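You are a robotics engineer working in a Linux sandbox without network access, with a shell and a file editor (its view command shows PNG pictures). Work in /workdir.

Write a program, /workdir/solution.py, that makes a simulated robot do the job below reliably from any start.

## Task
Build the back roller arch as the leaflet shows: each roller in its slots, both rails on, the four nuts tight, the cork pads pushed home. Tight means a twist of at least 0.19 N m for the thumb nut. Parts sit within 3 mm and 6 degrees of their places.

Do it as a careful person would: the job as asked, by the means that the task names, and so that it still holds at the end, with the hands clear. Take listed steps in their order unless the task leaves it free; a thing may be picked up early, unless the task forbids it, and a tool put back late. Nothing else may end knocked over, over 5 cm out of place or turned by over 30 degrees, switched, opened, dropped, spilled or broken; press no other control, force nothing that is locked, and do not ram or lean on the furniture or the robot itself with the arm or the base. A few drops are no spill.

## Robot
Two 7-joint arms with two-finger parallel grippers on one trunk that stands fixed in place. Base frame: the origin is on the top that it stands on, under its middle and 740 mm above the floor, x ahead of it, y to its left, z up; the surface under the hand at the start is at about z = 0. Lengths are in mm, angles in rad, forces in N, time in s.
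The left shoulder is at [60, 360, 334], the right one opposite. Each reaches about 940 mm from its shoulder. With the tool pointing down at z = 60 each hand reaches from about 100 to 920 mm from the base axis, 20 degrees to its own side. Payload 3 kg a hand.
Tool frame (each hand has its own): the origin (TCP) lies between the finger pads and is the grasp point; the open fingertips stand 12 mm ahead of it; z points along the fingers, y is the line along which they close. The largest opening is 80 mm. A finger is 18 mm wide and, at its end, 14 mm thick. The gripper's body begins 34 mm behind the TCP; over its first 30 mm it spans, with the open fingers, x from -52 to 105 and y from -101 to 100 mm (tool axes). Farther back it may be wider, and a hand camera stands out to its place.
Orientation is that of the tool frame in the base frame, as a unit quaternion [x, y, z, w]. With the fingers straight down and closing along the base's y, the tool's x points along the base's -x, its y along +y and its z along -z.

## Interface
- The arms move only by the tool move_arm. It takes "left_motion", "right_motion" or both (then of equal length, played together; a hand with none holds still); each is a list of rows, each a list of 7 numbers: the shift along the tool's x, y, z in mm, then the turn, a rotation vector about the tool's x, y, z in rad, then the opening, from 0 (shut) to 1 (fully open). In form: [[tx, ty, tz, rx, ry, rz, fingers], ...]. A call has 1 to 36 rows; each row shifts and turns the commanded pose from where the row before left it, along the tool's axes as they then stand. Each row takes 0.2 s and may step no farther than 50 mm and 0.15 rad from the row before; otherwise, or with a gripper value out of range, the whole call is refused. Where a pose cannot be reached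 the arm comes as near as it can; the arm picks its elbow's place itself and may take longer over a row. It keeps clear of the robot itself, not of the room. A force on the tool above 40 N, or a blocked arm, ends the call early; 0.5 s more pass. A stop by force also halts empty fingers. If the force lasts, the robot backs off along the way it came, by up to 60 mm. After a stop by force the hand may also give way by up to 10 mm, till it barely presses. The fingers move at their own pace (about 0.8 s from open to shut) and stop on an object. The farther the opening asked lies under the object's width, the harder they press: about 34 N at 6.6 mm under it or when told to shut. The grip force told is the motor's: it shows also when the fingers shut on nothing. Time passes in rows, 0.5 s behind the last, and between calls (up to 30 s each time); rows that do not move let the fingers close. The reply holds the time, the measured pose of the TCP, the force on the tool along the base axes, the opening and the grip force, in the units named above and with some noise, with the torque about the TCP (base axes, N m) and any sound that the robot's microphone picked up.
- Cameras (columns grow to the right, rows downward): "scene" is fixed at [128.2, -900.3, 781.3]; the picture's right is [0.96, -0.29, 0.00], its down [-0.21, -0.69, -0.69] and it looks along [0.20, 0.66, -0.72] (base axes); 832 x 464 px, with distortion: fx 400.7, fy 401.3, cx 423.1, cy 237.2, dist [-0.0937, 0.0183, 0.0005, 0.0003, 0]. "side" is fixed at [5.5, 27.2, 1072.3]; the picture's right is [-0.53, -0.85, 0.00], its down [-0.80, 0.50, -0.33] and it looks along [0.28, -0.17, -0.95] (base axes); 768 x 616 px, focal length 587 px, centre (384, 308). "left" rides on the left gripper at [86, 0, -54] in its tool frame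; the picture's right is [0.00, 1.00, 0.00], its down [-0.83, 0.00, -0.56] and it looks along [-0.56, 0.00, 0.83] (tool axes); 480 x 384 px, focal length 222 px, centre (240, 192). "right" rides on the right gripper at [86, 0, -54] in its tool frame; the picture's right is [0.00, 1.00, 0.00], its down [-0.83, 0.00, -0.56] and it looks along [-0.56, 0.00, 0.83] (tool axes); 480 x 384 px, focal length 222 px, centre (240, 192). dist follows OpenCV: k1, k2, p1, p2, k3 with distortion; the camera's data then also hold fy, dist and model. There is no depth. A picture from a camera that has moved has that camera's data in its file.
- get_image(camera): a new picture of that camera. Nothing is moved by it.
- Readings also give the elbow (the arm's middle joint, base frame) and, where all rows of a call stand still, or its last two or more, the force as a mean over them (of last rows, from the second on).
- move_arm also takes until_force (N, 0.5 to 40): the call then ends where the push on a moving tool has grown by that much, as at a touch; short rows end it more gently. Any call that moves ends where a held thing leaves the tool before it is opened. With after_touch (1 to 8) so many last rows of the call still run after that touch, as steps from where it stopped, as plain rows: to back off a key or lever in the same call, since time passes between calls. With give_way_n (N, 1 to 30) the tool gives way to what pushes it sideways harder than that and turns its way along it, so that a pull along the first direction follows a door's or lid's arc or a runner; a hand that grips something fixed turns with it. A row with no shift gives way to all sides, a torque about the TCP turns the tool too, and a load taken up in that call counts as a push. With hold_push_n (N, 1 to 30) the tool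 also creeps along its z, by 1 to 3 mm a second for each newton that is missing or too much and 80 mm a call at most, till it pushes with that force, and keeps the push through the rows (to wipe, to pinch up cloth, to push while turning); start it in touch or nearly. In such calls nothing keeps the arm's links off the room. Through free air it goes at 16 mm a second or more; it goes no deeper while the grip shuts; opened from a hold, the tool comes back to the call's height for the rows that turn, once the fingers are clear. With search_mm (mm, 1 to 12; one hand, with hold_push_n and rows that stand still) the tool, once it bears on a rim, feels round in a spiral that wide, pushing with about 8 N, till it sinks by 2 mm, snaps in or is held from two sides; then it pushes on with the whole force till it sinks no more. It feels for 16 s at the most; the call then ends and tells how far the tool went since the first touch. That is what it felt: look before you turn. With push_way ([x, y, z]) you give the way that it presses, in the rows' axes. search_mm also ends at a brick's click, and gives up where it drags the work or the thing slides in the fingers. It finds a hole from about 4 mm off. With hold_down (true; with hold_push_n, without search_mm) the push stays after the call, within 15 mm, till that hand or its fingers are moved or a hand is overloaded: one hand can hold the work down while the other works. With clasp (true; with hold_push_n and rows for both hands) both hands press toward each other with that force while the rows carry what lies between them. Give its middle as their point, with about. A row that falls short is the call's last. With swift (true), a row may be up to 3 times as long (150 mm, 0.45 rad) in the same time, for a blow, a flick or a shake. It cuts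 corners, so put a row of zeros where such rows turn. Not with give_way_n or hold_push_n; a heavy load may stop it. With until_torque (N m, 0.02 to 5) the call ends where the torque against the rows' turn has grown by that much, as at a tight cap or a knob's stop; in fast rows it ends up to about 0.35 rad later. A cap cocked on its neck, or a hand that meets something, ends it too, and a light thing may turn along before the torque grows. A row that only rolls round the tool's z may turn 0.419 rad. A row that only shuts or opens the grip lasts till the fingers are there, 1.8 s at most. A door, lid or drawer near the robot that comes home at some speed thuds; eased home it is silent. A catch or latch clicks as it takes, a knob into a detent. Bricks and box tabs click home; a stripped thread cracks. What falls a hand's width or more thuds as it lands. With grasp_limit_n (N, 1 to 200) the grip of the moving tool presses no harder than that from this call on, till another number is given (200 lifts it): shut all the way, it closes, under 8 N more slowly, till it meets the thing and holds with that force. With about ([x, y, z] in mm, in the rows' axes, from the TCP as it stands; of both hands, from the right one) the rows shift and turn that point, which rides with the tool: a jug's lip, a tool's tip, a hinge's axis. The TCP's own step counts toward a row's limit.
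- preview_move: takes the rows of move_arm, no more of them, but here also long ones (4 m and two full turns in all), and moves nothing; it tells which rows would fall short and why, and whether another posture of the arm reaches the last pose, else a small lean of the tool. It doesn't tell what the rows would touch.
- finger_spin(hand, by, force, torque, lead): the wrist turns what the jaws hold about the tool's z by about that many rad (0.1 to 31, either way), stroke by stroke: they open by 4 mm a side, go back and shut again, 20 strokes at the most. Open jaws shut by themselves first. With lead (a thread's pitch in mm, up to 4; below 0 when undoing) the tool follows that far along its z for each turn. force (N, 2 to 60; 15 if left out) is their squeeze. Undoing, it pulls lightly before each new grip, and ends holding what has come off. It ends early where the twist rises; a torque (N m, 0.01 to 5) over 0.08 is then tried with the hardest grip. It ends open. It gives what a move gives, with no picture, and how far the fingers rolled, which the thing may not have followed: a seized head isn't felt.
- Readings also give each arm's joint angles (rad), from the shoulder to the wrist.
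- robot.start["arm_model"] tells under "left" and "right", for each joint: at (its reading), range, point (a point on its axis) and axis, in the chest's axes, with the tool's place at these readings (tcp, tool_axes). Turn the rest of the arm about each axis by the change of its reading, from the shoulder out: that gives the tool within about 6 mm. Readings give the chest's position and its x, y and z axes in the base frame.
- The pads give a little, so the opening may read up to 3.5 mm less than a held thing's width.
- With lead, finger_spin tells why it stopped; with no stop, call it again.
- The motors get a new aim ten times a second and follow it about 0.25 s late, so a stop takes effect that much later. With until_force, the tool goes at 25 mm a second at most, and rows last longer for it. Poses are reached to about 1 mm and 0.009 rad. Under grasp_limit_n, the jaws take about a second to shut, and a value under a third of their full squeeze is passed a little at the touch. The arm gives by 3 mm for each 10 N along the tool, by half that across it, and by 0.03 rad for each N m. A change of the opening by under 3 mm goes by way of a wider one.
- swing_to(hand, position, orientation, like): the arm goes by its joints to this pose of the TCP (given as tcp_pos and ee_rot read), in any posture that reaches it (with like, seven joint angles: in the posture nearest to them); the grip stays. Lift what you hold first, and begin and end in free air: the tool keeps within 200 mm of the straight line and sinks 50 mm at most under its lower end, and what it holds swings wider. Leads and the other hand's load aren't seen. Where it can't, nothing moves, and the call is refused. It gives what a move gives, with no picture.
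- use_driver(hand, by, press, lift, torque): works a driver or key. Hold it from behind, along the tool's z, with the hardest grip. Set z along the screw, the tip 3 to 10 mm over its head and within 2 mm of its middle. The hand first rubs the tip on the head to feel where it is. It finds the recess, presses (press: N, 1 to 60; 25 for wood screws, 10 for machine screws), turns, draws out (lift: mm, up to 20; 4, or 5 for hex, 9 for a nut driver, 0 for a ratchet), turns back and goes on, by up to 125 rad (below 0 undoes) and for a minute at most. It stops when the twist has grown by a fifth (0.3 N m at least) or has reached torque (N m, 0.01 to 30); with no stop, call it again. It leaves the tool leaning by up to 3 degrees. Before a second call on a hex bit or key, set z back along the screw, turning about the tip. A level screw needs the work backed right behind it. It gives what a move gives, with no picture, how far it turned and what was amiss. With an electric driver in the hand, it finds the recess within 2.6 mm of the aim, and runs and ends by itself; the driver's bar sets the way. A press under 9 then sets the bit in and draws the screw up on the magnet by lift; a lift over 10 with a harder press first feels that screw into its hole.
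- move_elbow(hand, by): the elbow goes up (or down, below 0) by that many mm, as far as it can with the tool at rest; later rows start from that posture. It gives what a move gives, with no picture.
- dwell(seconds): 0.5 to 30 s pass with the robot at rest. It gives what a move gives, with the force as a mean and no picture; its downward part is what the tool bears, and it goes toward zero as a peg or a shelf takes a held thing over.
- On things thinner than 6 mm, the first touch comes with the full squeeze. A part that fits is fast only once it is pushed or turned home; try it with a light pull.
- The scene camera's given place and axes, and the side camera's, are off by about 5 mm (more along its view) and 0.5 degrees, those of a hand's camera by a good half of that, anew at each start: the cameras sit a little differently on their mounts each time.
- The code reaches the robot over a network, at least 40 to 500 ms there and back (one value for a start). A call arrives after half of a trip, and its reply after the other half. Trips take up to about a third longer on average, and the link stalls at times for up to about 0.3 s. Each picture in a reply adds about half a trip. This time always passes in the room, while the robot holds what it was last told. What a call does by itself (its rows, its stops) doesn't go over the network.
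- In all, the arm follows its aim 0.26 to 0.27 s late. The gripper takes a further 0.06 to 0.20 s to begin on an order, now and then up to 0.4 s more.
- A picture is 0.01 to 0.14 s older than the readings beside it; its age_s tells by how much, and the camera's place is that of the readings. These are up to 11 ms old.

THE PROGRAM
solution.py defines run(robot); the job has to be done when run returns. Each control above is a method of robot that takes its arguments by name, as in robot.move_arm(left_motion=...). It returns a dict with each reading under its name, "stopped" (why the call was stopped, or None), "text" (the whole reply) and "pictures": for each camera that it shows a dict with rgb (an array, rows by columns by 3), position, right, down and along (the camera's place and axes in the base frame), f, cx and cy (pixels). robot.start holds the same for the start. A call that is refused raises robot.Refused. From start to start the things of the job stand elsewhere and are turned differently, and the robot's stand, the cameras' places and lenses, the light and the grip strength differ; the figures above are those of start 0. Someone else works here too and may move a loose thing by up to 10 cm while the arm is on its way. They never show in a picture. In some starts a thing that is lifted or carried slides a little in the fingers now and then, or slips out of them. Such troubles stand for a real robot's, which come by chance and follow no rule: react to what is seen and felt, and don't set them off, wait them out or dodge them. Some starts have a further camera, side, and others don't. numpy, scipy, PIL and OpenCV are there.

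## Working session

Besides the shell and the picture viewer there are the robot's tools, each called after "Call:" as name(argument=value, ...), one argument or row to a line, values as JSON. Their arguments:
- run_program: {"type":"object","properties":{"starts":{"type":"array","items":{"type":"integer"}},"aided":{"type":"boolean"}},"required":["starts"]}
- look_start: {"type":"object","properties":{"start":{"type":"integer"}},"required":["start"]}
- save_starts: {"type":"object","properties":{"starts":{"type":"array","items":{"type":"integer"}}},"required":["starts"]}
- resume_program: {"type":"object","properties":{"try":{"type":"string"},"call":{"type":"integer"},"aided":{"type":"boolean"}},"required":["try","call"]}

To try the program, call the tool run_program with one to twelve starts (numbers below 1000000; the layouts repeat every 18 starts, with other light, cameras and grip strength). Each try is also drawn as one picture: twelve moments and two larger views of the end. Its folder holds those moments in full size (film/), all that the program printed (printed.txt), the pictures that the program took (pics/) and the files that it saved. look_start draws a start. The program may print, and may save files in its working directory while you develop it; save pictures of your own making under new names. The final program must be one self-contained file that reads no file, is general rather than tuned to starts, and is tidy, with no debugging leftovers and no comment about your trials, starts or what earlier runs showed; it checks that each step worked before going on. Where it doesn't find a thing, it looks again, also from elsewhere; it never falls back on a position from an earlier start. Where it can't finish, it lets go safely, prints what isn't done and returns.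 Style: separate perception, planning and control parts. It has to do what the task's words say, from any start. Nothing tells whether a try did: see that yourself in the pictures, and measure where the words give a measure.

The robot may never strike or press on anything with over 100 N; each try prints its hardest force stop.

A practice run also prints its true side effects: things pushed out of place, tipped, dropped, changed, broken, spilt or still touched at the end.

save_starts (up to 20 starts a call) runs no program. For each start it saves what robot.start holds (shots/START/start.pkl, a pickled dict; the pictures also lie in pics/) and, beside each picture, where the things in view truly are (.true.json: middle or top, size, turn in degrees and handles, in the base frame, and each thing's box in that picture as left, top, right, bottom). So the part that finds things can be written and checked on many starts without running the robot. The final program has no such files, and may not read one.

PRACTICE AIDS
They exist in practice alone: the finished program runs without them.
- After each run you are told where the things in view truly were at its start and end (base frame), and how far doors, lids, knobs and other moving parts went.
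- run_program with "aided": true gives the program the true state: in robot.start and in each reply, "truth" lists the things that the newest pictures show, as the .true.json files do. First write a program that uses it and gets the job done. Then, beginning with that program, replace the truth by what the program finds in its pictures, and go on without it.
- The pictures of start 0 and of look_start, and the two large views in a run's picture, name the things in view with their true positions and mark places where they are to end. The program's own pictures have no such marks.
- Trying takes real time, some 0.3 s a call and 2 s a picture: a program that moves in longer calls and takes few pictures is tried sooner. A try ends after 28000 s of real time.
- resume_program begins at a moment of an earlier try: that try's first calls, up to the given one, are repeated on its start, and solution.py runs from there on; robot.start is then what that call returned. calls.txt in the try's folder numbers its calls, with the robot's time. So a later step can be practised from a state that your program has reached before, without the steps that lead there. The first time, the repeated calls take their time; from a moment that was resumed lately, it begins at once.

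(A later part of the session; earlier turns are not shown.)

```bash
cd /workdir && cat src/55_grips.py
```

```text
# ======================================================================================
# Planning: how a part gets to its seat
# ======================================================================================

RAISE, RUN_UP, STAND_OFF, LEAST_GAP = 50.0, 8.0, 110.0, 1.5
DRUM_WIDTH, STUB_WIDTH = 35.0, 7.5
SCREWING_HEIGHT, NUT_PITCHES = 57.5, (0, -20, 20, 30, -34, 40, 48, 52)
MEETING_SPOTS = [(300, 0, 200), (420, 0, 200), (320, 0, 320), (440, 0, 320)]
READY = np.array([0.3, 0.2, 0.0, 2.2, 0.0, 0.7, -0.8])
PARKED = np.array([0.45, -0.15, -1.5, 2.25, 0.0, 1.0, 0.0])

Option = namedtuple('Option', 'cost pose')
Reach = namedtuple('Reach', 'cost side tool opening backed raised')
Meeting = namedtuple('Meeting', 'cost side tool joints backed')
Transfer = namedtuple('Transfer', 'cost body pick put seat place', defaults=3 * [None])
Shove = namedtuple('Shove', 'cost body start way')
Handover = namedtuple('Handover', 'cost body give take place')


def cheapest(plans):
    return min(filter(None, plans), key=lambda plan: plan.cost, default=None)


def by_cost(plans):
    return sorted(plans, key=lambda plan: plan.cost)


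def is_steep(tool):
    return abs(tool[2, 0]) < 0.48


def backed(tool, rise=40):
    """From where the empty hand comes to a pose: straight down, and the last bit along its fingers or its pads."""
    closing = tool[:3, 1]
    return shift(*rise * UP + 20 * (-tool[:3, 2] if is_steep(tool) else unit(UP - closing[2] * closing))) @ tool


def raised(tool):
    """From where the loaded hand comes to a pose."""
    return shift(z=RAISE) @ tool


def low_grip(x, pitch, height=1.2):
    """A grip with the fingertips just over the table."""
    tool = shift(x) @ turn(y=pitch) @ DOWN @ shift(z=-4)
    return shift(z=height - hand_floor(tool, 0)) @ tool


class Handling(NamedTuple):
    width: float    # between the fingers that hold the part
    opening: float  # between those that fetch it
    release: float  # between those that leave it at its seat
    clear: float    # over its seat, where it doesn't touch the frame yet
    caught: float   # over its seat, where it surely is in its slots or on its studs or pegs
    drop: float     # over its seat, where it is let go
    grips: list     # poses of the tool on the part
    turns: list     # those that leave the part as it is
    headings: list  # in which it can be pushed over the table
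    heights: list   # at which the fingertips can push it
    ends: list = ()         # at which it can be pinched to drag it
    rescues: list = ()      # grips on its side or underside, from which it is passed to the other hand
    thickness: float = 0.0  # between the fingers that hold it by a grip on its side


def rescues(x, z, slope, depth, pitches, cost=0.0):
    """Grips on the sides and the underside of a part, about a point that lies so high over the table then."""
    return [Option(cost + abs(pitch) / 20 + abs(lean) / 5,
                   shift(x, 0, z) @ turn(y=slope) @ turn(x=roll) @ shift(z=abs(lean) / 2 - depth)
                   @ low_grip(0, pitch, 1.5) @ turn(x=lean))
            for roll in (90, 180, 270) for pitch in pitches for lean in both_ways(0, 10)]


FLIPS = [Option(0, turn(z=yaw)) for yaw in (0, 180)]
PUSHING = [Option(abs(tilt) / 10 + abs(lean) / 20 + (lean > 0) + yaw % 90 / 15,
                  turn(x=tilt) @ turn(y=lean) @ turn(z=yaw) @ DOWN @ shift(z=-FINGERTIP))
           for tilt in both_ways(0, 15, 30, 45) for lean in (0, -15, -35, 15)
           for yaw in (90, 270, 0, 180, 45, 135, 225, 315)]
HANDLING = {
    **dict.fromkeys(ROLLERS, Handling(
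        width=13.3, opening=28, release=20, clear=34, caught=6.5, drop=1.5,
        grips=by_cost([Option(abs(pitch) / 4 + back / 3, turn(y=pitch) @ shift(z=back) @ DOWN)
                       for pitch in both_ways(0, 4, 8) for back in (0, 6)]
                      + [Option(3 + abs(x) / 15 + abs(pitch) / 15, shift(x) @ turn(y=pitch) @ shift(z=4) @ DOWN)
                         for x in both_ways(35, 72) for pitch in both_ways(0, 20) if x * pitch > -1000]),
        turns=by_cost(Option(abs(roll) / 15, turn(x=roll) @ flip.pose)
                      for roll in both_ways(0, 8, 16, 24) for flip in FLIPS),
        headings=[0, 180], heights=[8], ends=[(x, 0, 0) for x in both_ways(68)])),
    RAIL: Handling(
        width=17.7, opening=28, release=24, clear=26, caught=15.5, drop=12,
        grips=by_cost(Option(abs(roll) / 4 + abs(x) / 30 + back / 6,
                             shift(x, 0, arch(x) + RAIL_THICKNESS / 2) @ turn(x=roll) @ shift(z=back) @ DOWN)
                      for x in both_ways(22, 60) for roll in both_ways(0, 6, 11, 16, 21) for back in (3.5, 6.5)
                      if abs(x) < 30 or not roll),
        turns=FLIPS, headings=[0, 180], heights=[2.5, 17, 27], ends=[(x, 0, 3) for x in both_ways(170)], thickness=6.5,
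        rescues=by_cost(grip for x in both_ways(55, 90) for grip in rescues(
            x, arch(x) + RAIL_THICKNESS / 2, 0.237 * x, 9, (0, 20, -20, 40), abs(x) / 18 - 3))),
    NUT: Handling(
        width=25.2, opening=40, release=32, clear=18, caught=11, drop=9,
        grips=by_cost(Option(abs(pitch) / 10, low_grip(min(pitch / 6, 6), pitch)) for pitch in NUT_PITCHES),
        turns=by_cost(Option(3 * bool(k % 3), turn(z=35 * k)) for k in range(72)),
        headings=list(range(0, 360, 45)), heights=[4]),
    PAD: Handling(
        width=33.4, opening=46, release=39, clear=16, caught=6.5, drop=4,
        grips=by_cost([Option(abs(pitch) / 4 + height / 5, low_grip(0, pitch, height))
                       for pitch in both_ways(0, 7) for height in (2, 6)]
                      + [Option(1 + abs(pitch) / 10 + abs(x) / 15, low_grip(x, pitch))
                         for x in both_ways(0, 24) for pitch in (0, -20, 20, 40) if x or pitch]),
        turns=FLIPS, headings=[0, 90, 180, 270], heights=[4], ends=[(x, 0, 14) for x in both_ways(34)], thickness=27.6,
        rescues=by_cost(grip for x, pitch, cost in ((26, 40, 0), (-26, -33, 0), (26, 20, 7), (-26, -20, 7), (0, 0, 8))
                        for grip in rescues(x, 14, 0, 13, [pitch], cost)))}


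def grip_width(kind, grip):
    """How far apart the fingers are when they hold a part, with the tool at this pose on it."""
    handling = HANDLING[kind]
    if kind in ROLLERS and abs(grip[0, 3]) > 20:
        return DRUM_WIDTH if abs(grip[0, 3]) < 55 else STUB_WIDTH
    return handling.thickness if handling.rescues and abs(grip[2, 1]) > 0.7 else handling.width


def opening_for(kind, grip):
    return HANDLING[kind].opening - HANDLING[kind].width + grip_width(kind, grip)


def is_held(kind, in_hand, gap):
    """Whether the gap between the fingers fits a part at this pose in them. A nut that is taken aslant may turn."""
    if kind is NUT and abs(in_hand[1, 2]) > 0.3:
        return gap > NUT_HEIGHT / 3
    return abs(gap - grip_width(kind, inverse(in_hand))) < 3


def suits_seat(kind, grip):
    """Whether a part can be built in by a grip: a nut has to be held straight, a roller by its middle."""
    return angle(grip.pose[:3, 2], -UP) < 1 if kind is NUT else grip_width(kind, grip.pose) == HANDLING[kind].width


def needs_handover(kind, grip):
    return bool(HANDLING[kind].rescues) and grip.pose[2, 2] > -0.5


def way_down(kind, in_hand):
    """The pose in which a part in an odd grip can be laid on the table: a nut as upright as can be, others flat."""
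    places = [turn(y=pitch) @ DOWN @ in_hand for pitch in range(-32, 49, 2)]
    place = kind.lying(max(places, key=lambda place: place[2, 2] if kind is NUT else -abs(place[2, 0])))
    return shift(z=max(0, 1.2 - hand_floor(place @ inverse(in_hand), 0))) @ place


def nut_rescues(place):
    """Grips on a nut that lies at a place in any way, first those by which it can be turned farthest upright."""
    knurl, lowest = apply(place, (0, 0, 10)), max(0, apply(place, NUT.corners)[:, 2].min())
    floor, grips = shift(*knurl[:2], lowest) @ turn(z=heading(NUT.levelled(place))), []
    skews = both_ways(0, 15, 40, 65, 90) if abs(place[2, 2]) < 0.98 else (0,)
    for yaw, skew, pitch, height in itertools.product((90, -90), skews, NUT_PITCHES, (1.2, 3.5)):
        grip = inverse(place) @ floor @ turn(z=yaw + skew) @ low_grip(0, pitch, height)
        tilt = angle(way_down(NUT, inverse(grip))[:3, 2], UP)
        regrips = (tilt > 22) + (tilt > 102) + (15 < abs(skew) < 90)
        grips.append(Option(5 * regrips + tilt / 12 + abs(pitch) / 40 + height / 2, grip))
    return by_cost(grips)


def hands_gap(a, b, opening):
    """How far apart two hands at these tool poses are."""
    hand = hand_shape(opening)
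    return hand.gaps(apply(inverse(a) @ b, hand.sparse)).min()


class PartPlanner:
    """Plans the next move of one part: onto a seat, or else to where it can be gripped better.

    Tool poses near those that failed before cost extra, so that a new try differs from the last.
    """
    DISTANCES = range(20, 300, 20)

    def __init__(self, scene, arms, failures, body, seats=(), ignored=()):
        self.scene, self.arms, self.failures, self.body, self.seats = scene, arms, failures, body, seats
        self.handling, self.obstacles = HANDLING.get(body.kind), Obstacles(scene.clouds(body, *ignored))
        self.others, self.seatings, self.passes = scene.others(body, *ignored), {}, {}

    def arm_planner(self, side):
        return ArmPlanner(self.arms[side], READY, self.obstacles, self.arms[OTHER[side]], PARKED)

    def mistrust(self, side, tool):
        return sum(3 + 3 * (turned < 4) for other in self.failures[side]
                   for distance, turned in [difference(tool, other)] if distance < 4)

    def reach(self, side, tool, cost, opening=0):
        """The postures with which one arm comes to a tool pose and leaves it, or None."""
        planner, postures = self.arm_planner(side), []
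        amid = planner.posture(between(tool, between(backed(tool), raised(tool), 0.5), 0.6), pull=0.1)
        for end in (tool, backed(tool), raised(tool)):
            found = amid and planner.posture(end, amid[0], within=0.6, pull=3)
            if not found:
                return None
            postures.append(found[0])
        cost += max(amid[1], *planner.strain(np.array(postures))) + self.mistrust(side, tool)
        return Reach(cost, side, tool, opening, *postures[1:])

    def crowding(self, poses):
        """The cost of the hand's least gap at these pairs of tool pose and opening; None if there is no room."""
        gap = 10.0
        for tool, opening in poses:
            if hand_floor(tool, opening) < 0.9 or (gap := self.obstacles.hand_gap(tool, opening, gap)) < LEAST_GAP:
                return None
        return 10 / gap - 1

    def hold(self, side, place, grip, opening=None):
        """The best way for an arm to hold the part by a grip while the part is at a place, or None."""
        best, kind = None, self.body.kind
        opening, width = opening or opening_for(kind, grip.pose), grip_width(kind, grip.pose)
        between_drums = kind in ROLLERS and width != DRUM_WIDTH
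        if length(place[:2, 3] - self.arms[side].shoulder[:2]) > 1000:
            return None
        for cost, twist in self.handling.turns:
            if best and best.cost < cost + 0.8:
                break
            tool = place @ twist @ grip.pose
            if (between_drums and not is_steep(tool)) or self.crowding([(tool, opening)]) is None:
                continue
            crowding = self.crowding([(tool, opening), (tool @ shift(z=-10), opening)]
                                     + [(backed(tool, up), opening) for up in (0, 12, 40)]
                                     + [(shift(z=up) @ tool, width) for up in (12, 30, RAISE)])
            if crowding is not None and not (best and best.cost < cost + crowding + 0.3):
                best = cheapest([best, self.reach(side, tool, cost + crowding, opening)])
        return best

    def picks(self, place, grips):
        """Pairs of grip and reach by which the part can be taken from a place, in the order of the grips."""
        return ((grip, pick) for grip in grips for side in SIDES
                if (pick := self.hold(side, place, grip)))

    def grips_at(self, place):
        """The grips that suit the way in which the part has fallen."""
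        if self.body.kind is NUT:
            return nut_rescues(place)
        grips = by_cost([*self.handling.grips, *self.handling.rescues])
        return [grip for grip in grips if (place @ grip.pose)[2, 2] < -0.5]

    def put(self, side, grip, seat):
        """The best way for an arm to bring the part to a seat, or None. A nut needs room to be turned there."""
        put = self.hold(side, shift(z=self.handling.drop) @ self.scene.frame.pose @ seat, grip, self.handling.release)
        if not put or self.body.kind is not NUT:
            return put
        back, on = self.arm_planner(side).free_roll(put.raised, RAISE)
        return put._replace(cost=put.cost + 6 / (on - back)) if on - back > 0.7 else None

    def seating(self, side, grip):
        """The best way to a seat for the part in this grip, with that seat, or None."""
        if (side, id(grip)) not in self.seatings:
            seats = self.seats if suits_seat(self.body.kind, grip) else ()
            pairs = [(put, seat) for seat in seats if (put := self.put(side, grip, seat))]
            self.seatings[side, id(grip)] = min(pairs, key=lambda pair: pair[0].cost, default=None)
        return self.seatings[side, id(grip)]

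    def direct(self, place):
        """The best transfer from a place straight to a seat, or None."""
        best = None
        for grip, side in itertools.product(self.handling.grips, SIDES):
            if (not best or grip.cost + 0.8 < best.cost) and (seating := self.seating(side, grip)):
                cost = grip.cost + seating[0].cost
                if (not best or cost < best.cost) and (pick := self.hold(side, place, grip)):
                    best = cheapest([best, Transfer(cost + pick.cost, self.body, pick, *seating)])
        return best

    def room_around(self, place):
        """How far the part would lie from everything else, up to a few centimetres."""
        points = apply(place, self.body.kind.sparse)
        return min(self.obstacles.gaps(points).min(),
                   *(length(points[:, :2] - arm.shoulder[:2]).min() - BASE_RADIUS for arm in self.arms.values()))

    def free_places(self, sides, rest):
        """Open places on the table for the part at this rest, first those that are handiest for these arms."""
        kind, room = self.body.kind, self.scene.room
        spots = room.grid[::5, ::5][room.bare[::5, ::5]]
        costs = length(spots - self.body.middle[:2]) / 400
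        for z, reach in ((15, 70), (70, 110)):
            costs -= self.obstacles.gaps(np.c_[spots, np.full(len(spots), z)], reach) / 20
        for side in sides:
            costs += ((length(spots - self.arms[side].shoulder[:2]) - 500) / 170) ** 4
        tried = []
        for spot in spots[np.argsort(costs)]:
< truncated lines 283-326 >
...ain(there[0])) + 60 / planner.arm_gaps(back[0][None])[0] - 2
        return Meeting(cost + self.mistrust(side, tool), side, tool, there[0], back[0])

    def takers(self, side, grip):
        """The other hand's best grips that are a quarter turn nearer to the part's top and leave room for this one."""
        options, from_below = [], grip.pose[2, 2] > 0.5
        from_side = [one for one in self.handling.rescues if abs(one.pose[2, 2]) < 0.1]
        for other, flip in itertools.product(from_side if from_below else self.handling.grips, FLIPS):
            taker = flip.pose @ other.pose
            gap = min(hands_gap(grip.pose @ shift(z=-mine), taker @ shift(z=-its), self.handling.opening)
                      for mine, its in ((0, 0), (40, 0), (0, 40)))
            if gap > 22:
                seating = not from_below and self.seating(OTHER[side], other)
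                options.append(Option(other.cost + 150 / gap + min(seating[0].cost if seating else 3, 3), taker))
        return by_cost(options)[:6]

    def handovers(self, side, grip, taker):
        """Ways to pass the part between two grips, with both hands pointing inwards, ahead and down."""
        mine, its = grip.pose[:3, 2], taker.pose[:3, 2]
        up, leftwards = -unit(mine + its), unit(its - mine) * (1 if side == 'left' else -1)
        centred = inverse(pose(between(grip.pose, taker.pose, 0.5)[:3, 3],
                               np.column_stack([np.cross(leftwards, up), leftwards, up])))
        for spot, lean, yaw in itertools.product(MEETING_SPOTS, (0, 25, 50), (0, -25, 25)):
            place = shift(*spot) @ turn(z=yaw) @ turn(y=-lean) @ centred
            give = self.room_around(place) >= FAR and self.meeting(side, place @ grip.pose)
            take = give and self.meeting(OTHER[side], place @ taker.pose, give.joints)
            give = take and self.meeting(side, place @ grip.pose, take.joints)
            part = as_balls(apply(place, self.body.kind.sparse))
            if give and all(ball_gaps(part, self.arm_planner(one.side).robot_balls(one.joints)) > 50
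                            for one in (give, take)):
                yield Handover(taker.cost + give.cost + take.cost + spot[2] / 100, self.body, give, take, place)

    def handover(self, side, grip):
        """The best way to pass the part from this grip to the other hand, or None."""
        if (side, id(grip)) not in self.passes:
            self.passes[side, id(grip)] = cheapest(way for taker in self.takers(side, grip)
                                                   for way in self.handovers(side, grip, taker))
        return self.passes[side, id(grip)]

    def rescue(self, place):
        """The best way to pick the part up from a place where it has fallen, with no plan yet for after, or None."""
        best = None
        for grip, pick in itertools.islice(self.picks(place, self.grips_at(place)), 6):
            cost = 10 + grip.cost + pick.cost / 2
            if needs_handover(self.body.kind, grip):
                if best and best.cost < cost + 5:
                    continue
                cost += handover.cost / 3 if (handover := self.handover(pick.side, grip)) else 12
            best = cheapest([best, Transfer(cost, self.body, pick)])
        return best

    def tumble(self, side, grip):
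        """The best transfer that lays the part down, though not upright, where it is easy to pick up, or None."""
        found = []
        for place in self.free_places({side}, Rest(way_down(self.body.kind, inverse(grip.pose)), 360)):
            put = self.hold(side, shift(z=3) @ place, grip)
            if put and (onward := self.rescue(self.body.kind.settled(place))):
                found.append(Transfer(put.cost + onward.cost, self.body, None, put, None, place))
            if len(found) >= 8:
                break
        return cheapest(found)

    def pushes(self, direction):
        """Tool poses from which the shut fingertips can push the part in a direction, the plainest first."""
        cloud, facing = self.body.cloud, turn(z=np.degrees(np.arctan2(direction[1], direction[0])))
        behind = self.body.middle - (self.body.kind.radius + 60) * direction
        for cost, (attitude, height) in by_cost(Option(cost + height / 6, (attitude, height))
                                                for cost, attitude in PUSHING for height in self.handling.heights):
            tool = shift(*behind[:2], height - hand_floor(attitude, 0)) @ facing @ attitude
            for _ in range(25):
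                local = apply(inverse(tool), cloud)
                gaps = hand_shape(0).gaps(local)
                tool = shift(*gaps.min() * direction) @ tool
                if gaps.min() < 0.3:
                    touch = np.argmin(gaps)
                    off_centre = abs(np.cross(cloud[touch] - self.body.middle, direction)[2])
                    if local[touch, 2] > -20 and (self.body.kind is not NUT or off_centre <= 3):
                        yield Option(cost, shift(*-RUN_UP * direction) @ tool)
                    break

    def pinches(self):
        """Tool poses in which the fingers have room to pinch an end of the part, the plainest first."""
        found = []
        for end, flip, pitch, lean in itertools.product(self.handling.ends, FLIPS, (0, 20, -20, 40), both_ways(0, 10)):
            tool = (shift(*apply(self.body.pose, end)) @ turn(z=heading(self.body.pose)) @ flip.pose
                    @ turn(y=pitch) @ turn(x=lean) @ DOWN @ shift(z=-5))
            tool = shift(z=max(0, 1.2 - hand_floor(tool, self.handling.opening))) @ tool
            crowding = self.crowding([(shift(z=up) @ tool, self.handling.opening) for up in (0, 20, RAISE)])
            if crowding is not None and apply(inverse(tool) @ self.body.pose, end)[2] < FINGERTIP - 1:
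                found.append(Option(4 + abs(pitch) / 20 + abs(lean) / 5 + crowding, tool))
        return by_cost(found)

    def cost_from(self, place):
        """What it would cost to get the part from a place to a seat, if need be by way of another place."""
        if self.body.has_fallen:
            grips = self.grips_at(place)
        elif onward := self.direct(place):
            return onward.cost
        else:
            grips = () if self.body.kind is RAIL else self.handling.grips
        return next((10 + grip.cost + pick.cost for grip, pick in self.picks(place, grips)), np.inf)

    def can_slide_to(self, place):
        """Whether the part has room at a place; it may go on touching things if it does so now."""
        points = apply(place, self.body.kind.sparse)
        if not self.scene.room.is_on_table(points):
            return False
        room = self.room_around(place)
        return room > 5 or (room > self.room_around(self.body.pose) - 2 and self.scene.room.is_free(points)
                            and all(other.gaps(points).min() > -2.5 for other in self.others))

    def shoves(self, direction, starts, opening, worth):
        """Ever cheaper ways to slide the part in a direction, to places from which it costs less than worth."""
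        places = {distance: shift(*distance * direction) @ self.body.pose for distance in self.DISTANCES}
        distances = list(itertools.takewhile(lambda distance: self.can_slide_to(places[distance]), places))
        onward = lru_cache(None)(lambda distance: self.cost_from(places[distance]))
        least, lowest = np.inf, np.inf
        for cost, start in starts if distances else ():
            if cost > lowest + 2:
                return
            crowding = self.crowding([(start, 0), (raised(start), 0)])
            firsts = [first for side in SIDES
                      if crowding is not None and (first := self.reach(side, start, cost, opening))]
            for distance in distances if firsts else ():
                end = shift(*(distance + RUN_UP) * direction) @ start
                here = self.crowding([(shift(*-10 * direction) @ end, 0), (end, opening), (raised(end), opening)])
                if here is None:
                    break
                crowding = max(crowding, here)
                for first in firsts:
                    total = 4 + distance / 50 + (first.cost + crowding) / 2 + 10 * (self.body.kind in ROLLERS)
                    if total + 2 < least and onward(distance) < min(worth, least - total):
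                        last = self.reach(first.side, end, 0)
                        if last and np.abs(first.raised - last.raised).max() < 1:
                            total += onward(distance) + last.cost / 4
                            least, lowest = min(least, total), min(lowest, first.cost + crowding)
                            yield Shove(total, self.body, first, distance * direction)

    def shove(self):
        """The best push or drag along the table after which the part can be fetched, or None."""
        def direction(yaw):
            return turn(z=heading(self.body.pose) + yaw)[:3, 0]

        worth = self.cost_from(self.body.pose) - 3
        best = cheapest(way for yaw in self.handling.headings
                        for way in self.shoves(direction(yaw), self.pushes(direction(yaw)), 0, worth))
        if (not best or best.cost > 20) and (pinches := self.pinches()):
            best = cheapest([best] + [way for yaw in (180, *both_ways(0, 10, 40, 90, 140, 170))
                                      for way in self.shoves(direction(yaw), pinches, self.handling.opening, worth)])
        return best

    def press(self, spot):
        """The best way to press the shut fingertips down at a pose on the part, or None."""
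        best = None
        for pitch, yaw in itertools.product((0, -12, 12, 25), range(0, 360, 90)):
            tool = turn(z=yaw) @ turn(y=pitch) @ DOWN @ shift(z=-FINGERTIP)
            tool = spot @ shift(z=-hand_floor(tool, 0)) @ tool
            crowding = self.crowding([(shift(z=up) @ tool, 0) for up in (0, 20, RAISE)])
            for side in SIDES if crowding is not None else ():
                best = cheapest([best, self.reach(side, tool, abs(pitch) / 4 + crowding)])
        return best


class FramePlanner(PartPlanner):
    """Plans to drag the whole frame by its middle roller, away from a part that has fallen too close to it."""
    DISTANCES = (20, 40, 70, 100, 140)

    def __init__(self, scene, arms, failures, kind):
        self.kind, self.built_in = kind, [body for body in scene.bodies if body.seat is not None]
        super().__init__(scene, arms, failures, scene.frame, ignored=self.built_in)

    def cost_from(self, place):
        """What it would cost to fetch the part with the frame at a place."""
        home = self.body.pose
        self.scene.move_frame(place)
        plan = plan_fetch(self.scene, self.arms, self.failures, self.kind)
        self.scene.move_frame(home)
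        return plan.cost if plan else np.inf

    def drag(self, worth):
        """A drag after which it costs less than worth to fetch the part, or None."""
        pinches = [Option(cost, body.pose @ twist @ DOWN) for body in self.built_in if body.seat is MIDDLE_SEAT
                   for cost, twist in HANDLING[body.kind].turns[:6]]
        nearest = min(self.scene.loose(self.kind), key=lambda body: length(body.middle - self.body.middle)).middle
        away = unit(min(self.body.cloud, key=lambda point: length(point - nearest)) - nearest)
        directions = [turn(z=heading(self.body.pose) + yaw)[:3, 0] for yaw in range(0, 360, 45)]
        for direction in sorted(directions, key=lambda direction: -dot(direction, away))[:5]:
            if best := cheapest(self.shoves(direction, pinches, HANDLING[RIDGED].release, worth)):
                return best
        return None


def plan_move(scene, arms, failures, kind):
    """The next move towards filling a seat with a loose part of this kind, or None."""
    best = plan_fetch(scene, arms, failures, kind)
    if not best or best.cost > 30:
        best = cheapest([best, FramePlanner(scene, arms, failures, kind).drag(best.cost if best else np.inf)])
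    return best


def plan_fetch(scene, arms, failures, kind):
    """The same, with the frame left where it is. A part that has fallen onto the frame comes first."""
    seats = scene.free_seats(kind)
    parts = list(filter(scene.lies_on_frame, scene.loose(kind))) or scene.loose(kind)
    planners = [PartPlanner(scene, arms, failures, body, seats) for body in parts]
    best = cheapest(planner.direct(planner.body.pose) for planner in planners)
    for planner in planners:
        if not best or best.cost > 13:
            best = cheapest([best, planner.aside()])
    for planner in planners:
        if (not best or best.cost > 13) and planner.body.has_fallen:
            best = cheapest([best, planner.rescue(planner.body.pose)])
    for planner in planners:
        if not best or best.cost > (24 if planner.body.has_fallen else 14):
            best = cheapest([best, planner.shove()])
    if not best or best.cost > 24:
        best = cheapest([best] + [plan_clearing(scene, arms, failures, body, seats) for body in parts])
    return best


def plan_onward(scene, arms, failures, load):
    """The move for a part that is in hand already: to a seat, to the other hand or to the table, or None."""
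    side, body, in_hand = load
    seats = scene.free_seats(body.kind) if body.kind is scene.next_kind() else ()
    planner, grip = PartPlanner(scene, arms, failures, body, seats), Option(0, inverse(in_hand))
    if needs_handover(body.kind, grip):
        return planner.handover(side, grip) or planner.tumble(side, grip)
    seating = planner.seating(side, grip)
    best = seating and Transfer(seating[0].cost, body, None, *seating)
    if not best or best.cost > 6:
        best = cheapest([best, planner.staging(side, grip)])
    return best or PartPlanner(scene, arms, failures, body).staging(side, grip) or planner.tumble(side, grip)


def plan_clearing(scene, arms, failures, body, seats):
    """A move that takes another loose part out of the way of this one, or None."""
    movable = [other for kind in STEPS for other in scene.loose(kind) if other is not body]
    planner = PartPlanner(scene, arms, failures, body, seats, ignored=movable)
    wish = cheapest([planner.direct(body.pose), planner.shove()]) or planner.aside() or planner.rescue(body.pose)
    if not wish or not movable:
        return None
    shoving = isinstance(wish, Shove)
    reach = wish.start if shoving else wish.pick
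    both = np.vstack([apply(body.pose, body.kind.sparse), apply(reach.tool, hand_shape(round(reach.opening)).sparse)])
    swept = np.vstack([both + step for step in np.linspace((0, 0, 0), wish.way if shoving else RAISE * UP, 12)])
    swept = swept[swept[:, 2] < 60]
    gaps = [other.gaps(swept).min() for other in movable]
    if min(gaps) > 8:
        return None
    move = PartPlanner(scene, arms, failures, movable[np.argmin(gaps)]).aside(keep_free=swept)
    return move and move._replace(cost=move.cost + wish.cost)
```

```bash
cd /workdir && cat src/80_job.py && cat src/60_control.py
```

```text
# ======================================================================================
# The job: the steps in their order
# ======================================================================================

STATIONS = {'left': [(340, 480), (380, 240), (380, 0), (150, 0)],
            'right': [(150, -680), (380, -740), (380, -490), (380, -240)]}
MOST_SETBACKS, MOST_MOVES = 12, 30


class Job:
    """Surveys the table, then fills seat after seat in the leaflet's order, planning anew after each move."""

    def __init__(self, robot):
        self.scene = Scene()
        self.rig = Rig(robot, self.scene)
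        self.fitter = Fitter(self.rig)
        self.in_doubt = False

    def draw_back(self):
        """Takes both hands up and away from whatever may stand at the back of the table."""
        for hand in self.rig.hands.values():
            x, y, z = hand.tool[:3, 3]
            hand.move(pose((min(x, 400), y, max(z, 350)), hand.tool[:3, :3]))

    def sweep_table(self, offset=(0, 0), distance=400):
        views = []
        for side, spots in STATIONS.items():
            self.rig.make_room(side)
            for spot in np.add(spots, offset):
                views += self.rig.look(side, (*spot, 0), distance, slants=(0, 10))
        return views

    def survey(self):
        """Finds the frame, calibrates the cameras on it, and then maps all else."""
        scene, views = self.scene, self.sweep_table()
        if not scene.spot_frame(views):
            views += self.sweep_table((-50, 90), 340)
            if not scene.spot_frame(views):
                raise Setback('the frame was not found')
        for side in SIDES[::-1]:
            self.rig.make_room(side)
            own = []
            for distance in (300, 230, 230):
                own += self.rig.look(side, scene.frame.middle, distance, own, slants=(15, 30))
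            views += own
        calibrate(scene.frame, views, [])
        scene.map_all(views)

    def find(self, kind, views, area=WHOLE_TABLE):
        """Searches the views for a missing thing; True if it is found. A part is then looked at from close by."""
        missing = self.scene.missing(kind)
        if views and kind not in STEPS:
            self.scene.add_upright(kind, views, area)
        elif views:
            for spot in self.scene.traces(kind, views, area):
                close = self.rig.look_around(spot, 3 * [150 + kind.radius], slants=(25, 45))
                if self.scene.add_stray(kind, close + nearest_views(views, spot, 2), spot):
                    break
        return self.scene.missing(kind) < missing

    def search_for(self, body, check_neighbours):
        """Looks for a lost thing around its last place; True if it is found. What lies near may have moved too."""
        scene, views, spot = self.scene, [], body.middle * (1, 1, 0)
        if body is scene.frame:
            return scene.find_frame_again(self.rig.look_around(spot, (330, 330)))
        for distances in ((260, 260), (340, 340)):
            if scene.missing(body.kind):
                views = self.rig.look_around(spot, distances, views)
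                if check_neighbours:
                    scene.check([near for near in scene.others(scene.frame) if length(near.middle - spot) < 150], views)
                if self.find(body.kind, views, area_around(spot, 200 + body.kind.radius)):
                    return True
        return not scene.missing(body.kind)

    def search_lost(self):
        first = list(self.scene.lost)
        while self.scene.lost:
            body = self.scene.lost.pop(np.argmax([body.kind in STEPS for body in self.scene.lost]))
            self.in_doubt |= not self.search_for(body, body in first)

    def look_again(self):
        """Goes over the whole table once more, from other viewpoints, for all that may have moved."""
        scene = self.scene
        views = self.sweep_table(self.rig.random.uniform(-90, 90, 2), 340)
        if not scene.remeasure(scene.frame, views):
            scene.find_frame_again(views)
        scene.check(scene.others(scene.frame), views)
        self.search_lost()
        for kind in scene.COUNTS:
            while scene.missing(kind) and self.find(kind, views):
                pass
        self.in_doubt = False

    def next_move(self):
        """Brings the scene up to date and plans one move towards the next part's seat."""
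        scene, arms, failures = self.scene, self.rig.arms, self.fitter.failures
        if self.rig.load:
            return plan_onward(scene, arms, failures, self.rig.load)
        self.search_lost()
        kind = scene.next_kind()
        if self.in_doubt or not scene.loose(kind):
            self.look_again()
        if not scene.loose(kind):
            raise Setback(f'a {kind.name} was not found')
        return plan_move(scene, arms, failures, kind)

    def advance(self):
        """Makes one move."""
        if not self.scene.room:
            self.draw_back()
            self.survey()
        plan = self.next_move()
        note_plan(self, plan)  # dev
        if plan:
            self.fitter.carry_out(plan)
        elif self.rig.load:
            self.scene.lose(self.rig.load.body)
            self.fitter.give_up_load()
        else:
            self.in_doubt = True
            raise Setback(f'no way was found to fetch a {self.scene.next_kind().name}')

    def open_seats(self):
        return {kind: len(seats) for kind in STEPS if (seats := self.scene.free_seats(kind))}

    def fill_seat(self):
        """Makes moves until one more part is built in; False if that seems hopeless."""
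        before, setbacks = self.open_seats(), 0
        for _ in range(MOST_MOVES):
            try:
                self.advance()
            except Setback as setback:
                note('SETBACK', setback)  # dev
                print(f'Setback: {setback}.')
                setbacks += 1
                self.in_doubt |= isinstance(setback, Bump) or setbacks % 4 == 0
            if self.open_seats() != before or setbacks == MOST_SETBACKS:
                break
        return self.open_seats() != before

    def finish(self):
        """Empties the hands and takes them clear."""
        if self.rig.load:
            self.fitter.give_up_load()
        for side in 2 * SIDES:
            with suppress(Setback):
                self.rig.park(side)


def run(robot):
    job = Job(robot)
    while job.open_seats() and job.fill_seat():
        pass
    job.finish()
    left = [f'{count} x {kind.name}' for kind, count in job.open_seats().items()]
    print('Not done: ' + ', '.join(left) + '.' if left else 'The arch is built.')

# ======================================================================================
# Control
# ======================================================================================

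class Link:
    """The calls to the robot, and its newest readings."""

    def __init__(self, robot):
        self.robot, self.readings = robot, robot.start

    def call(self, name, **arguments):
        """Runs one control; False if it was refused."""
        try:
            self.readings = getattr(self.robot, name)(**arguments)
        except self.robot.Refused as refusal:
            note('REFUSED', name, refusal)  # dev
            return False
        return True


class Hand:
    """Drives one arm and its gripper. It keeps track of the commanded pose, from which rows are counted."""

    def __init__(self, link, side):
        self.link, self.side = link, side
        self.aim, self.opening = self.tool, min(self.gap, WIDEST)

    def read(self, name):
        return np.array(self.link.readings[f'{self.side}_{name}'], float)

    @property
    def tool(self):
        return pose(self.read('tcp_pos'), Rotation.from_quat(self.read('ee_rot')).as_matrix())

    @property
    def joints(self):
        return self.read('joint angles')

    @property
    def gap(self):
        return float(self.read('finger_gap'))

    @property
    def stopped(self):
        return bool(self.link.readings['stopped'])

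    def row(self, step=(0, 0, 0), rotation=(0, 0, 0)):
        return [*map(float, step), *map(float, rotation), self.opening / WIDEST]

    def row_to(self, target):
        """One row to a pose. The robot rounds shifts to 0.1 mm, so the aim follows the rounded row."""
        step, rotation = apply(inverse(self.aim), target[:3, 3]).round(1), rotation_between(self.aim, target)
        self.aim = pose(apply(self.aim, step), target[:3, :3])
        return self.row(step, rotation.round(6))

    def rows_to(self, target, step=40.0, turn_step=8.0):
        """The rows of a straight move."""
        start, count = self.aim, int(max(np.divide(difference(self.aim, target), (step, turn_step)))) + 1
        return [self.row_to(between(start, target, (i + 1) / count)) for i in range(count)]

    def play(self, rows, **options):
        """Runs rows; True if they ran to their end."""
        for first in range(0, len(rows), 36):
            done = self.link.call('move_arm', **{f'{self.side}_motion': rows[first:first + 36]}, **options)
            if not done or self.stopped or 'reach' in self.link.readings['text']:
                self.aim = self.tool
                return False
        return True

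    def move(self, target, step=40.0, **options):
        """Goes straight to a pose; True if it got there."""
        return self.play(self.rows_to(target, step), **options)

    def creep(self, target, force=5.0, speed=25.0):
        """Goes slowly straight to a pose; False if the tool met something on the way."""
        start, way = self.aim, target[:3, 3] - self.aim[:3, 3]
        if self.move(target, step=speed / 5, until_force=force):
            return True
        self.aim = between(start, target, dot(self.tool[:3, 3] - start[:3, 3], unit(way)) / max(length(way), 1))
        return False

    def follow(self, tools):
        """Goes through a series of poses; True if it got to the last."""
        return self.play([row for tool in tools for row in self.rows_to(tool)])

    def roll_rows(self, roll, step=0.31):
        """The rows that roll the tool by so many rad about its z."""
        count = int(abs(roll) / step) + 1
        return [self.row_to(self.aim @ turn(z=np.degrees(roll / count))) for _ in range(count)]

    def roll_until(self, roll, torque, step):
        """Rolls the tool about its z; True if it was stopped because the twist grew by so many N m."""
        return (not self.play(self.roll_rows(roll, step), until_torque=torque)
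                and 'torque' in str(self.link.readings['stopped']))

    def rest(self, rows=1):
        self.play([self.row()] * rows)

    def open_to(self, opening):
        if opening != self.opening:
            self.opening = opening
            self.rest()

    def withdraw(self, opening):
        """Opens the fingers and takes them away from what was between them."""
        self.open_to(opening)
        start = self.aim
        self.play(self.rows_to(backed(start, 0), step=6) + self.rows_to(backed(start), step=15))

    def swing(self, target, joints):
        """Goes by the joints to a pose, in the given posture; False if the robot declines."""
        done = self.link.call('swing_to', hand=self.side, position=target[:3, 3].tolist(), like=joints.tolist(),
                              orientation=Rotation.from_matrix(target[:3, :3]).as_quat().tolist())
        if done:
            self.aim = self.tool if self.stopped else target
        return done

    def picture(self):
        """A picture from this hand's camera, once the arm has settled."""
        self.rest()
        return self.link.robot.get_image(camera=self.side)['pictures'][self.side]


class Setback(Exception):
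    """A move didn't work out as planned."""


class Bump(Setback):
    """An arm has met something where nothing was known to be."""


Load = namedtuple('Load', 'side body in_hand')


class Rig:
    """Both arms at work in the scene: they travel round the things and each other, carry a part and take views."""

    def __init__(self, robot, scene):
        self.link, self.scene, self.load = Link(robot), scene, None
        self.hands = {side: Hand(self.link, side) for side in SIDES}
        self.arms = {side: Arm(robot.start['arm_model'][side], robot.start['chest position']) for side in SIDES}
        self.random = np.random.default_rng(0)

    def take(self, side, body, tool):
        """Notes that a hand, at this pose, holds a body as that lies now."""
        self.load = Load(side, body, inverse(tool) @ body.pose)

    def check_load(self):
        """Keeps the carried part's pose up to date, and notices when it has left the fingers."""
        if self.load:
            side, body, in_hand = self.load
            body.pose = self.hands[side].tool @ in_hand
            if not is_held(body.kind, in_hand, self.hands[side].gap):
                self.hands[side].rest(3)
            if self.hands[side].gap < 3:
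                self.load = None
                self.scene.lose(body)
                raise Setback(f'a {body.kind.name} slipped out of the fingers')

    def planner(self, side):
        carried = [self.load.body] if self.load and self.load.side == side else []
        return ArmPlanner(self.arms[side], self.hands[side].joints, Obstacles(self.scene.clouds(*carried)),
                          self.arms[OTHER[side]], self.hands[OTHER[side]].joints)

    def bulk(self, side):
        """Points in a tool's frame that its load may take up; a rail can tip between the fingers."""
        if not self.load or self.load.side != side:
            return np.zeros((0, 3))
        kind = self.load.body.kind
        points = np.vstack([apply(turn(y=pitch) @ self.load.in_hand, kind.sparse)
                            for pitch in ((0, -6, 6) if kind is RAIL else (0,))])
        return points[thinned(points, 8)]

    def travel(self, side, tool, joints):
        """Brings a hand to a pose in a given posture; False if no way was found."""
        hand, arm = self.hands[side], self.arms[side]
        for _ in range(3):
            path = route(self.planner(side), joints, hand.gap, self.bulk(side), self.random)
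            if path is None:
                note('no route', side, tool)  # dev
                return False
            for posture in path:
                target = tool if posture is joints else arm.tool(posture)
                if not hand.swing(target, posture):
                    leg = np.linspace(hand.joints, posture, 2 + int(np.abs(posture - hand.joints).max() / 0.1))
                    hand.follow([*arm.tool(leg[1:-1]), target])
                if hand.stopped:
                    self.check_load()
                    raise Bump('an arm was stopped on its way')
                self.check_load()
                if difference(hand.tool, target)[0] > 5 or np.abs(hand.joints - posture).max() > 0.8:
                    break
            else:
                return True
        return False

    def park(self, side):
        return (np.abs(PARKED - self.hands[side].joints).max() < 0.25
                or self.travel(side, self.arms[side].tool(PARKED), PARKED))

    def make_room(self, side):
        """Takes the other arm out of this one's way."""
        if not self.park(OTHER[side]):
            self.park(side)
            self.park(OTHER[side])

    def view(self, side):
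        hand, arm, other = self.hands[side], self.arms[side], self.arms[OTHER[side]]
        picture = hand.picture()
        balls = np.vstack([POLE, arm.base, arm.balls(hand.joints)[arm.part_of_ball < 5],
                           other.base, other.balls(self.hands[OTHER[side]].joints)])
        view = View(self.scene.cameras[side], picture, hand.read('tcp_pos'), hand.gap, balls)
        view.truth = picture.get('truth')  # dev
        self.check_load()
        self.scene.notice_gaps(view, self.load and self.load.body)
        return view

    def look(self, side, target, distance, unlike=(), slants=(0, 22, 40)):
        """A list with a view of the target that differs from those given; empty if the hand can't get one."""
        viewpoints = self.planner(side).viewpoints(np.asarray(target, float), distance, self.hands[side].gap,
                                                   [view.tool for view in unlike], slants)
        return next(([self.view(side)] for tool, joints in viewpoints[:3] if self.travel(side, tool, joints)), [])

    def glance(self, target):
        """Views from those hands that are near a target already."""
        return [self.view(side) for side in SIDES if length(self.hands[side].tool[:3, 3] - target) < 400]

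    def look_around(self, target, distances, views=(), slants=(0, 22, 40)):
        """Adds views of a target from several sides, by the empty hand or else by the one that is placed better."""
        views, fresh, loaded = list(views), [], self.load and self.load.side
        awkward = {side: abs(length(target[:2] - self.arms[side].shoulder[:2]) - 420) for side in SIDES}
        for side in sorted(SIDES, key=lambda side: (side == loaded, awkward[side])):
            if not fresh:
                if OTHER[side] != loaded:
                    self.make_room(side)
                for distance in distances:
                    fresh += self.look(side, target, distance, views + fresh, slants)
        return views + fresh
```

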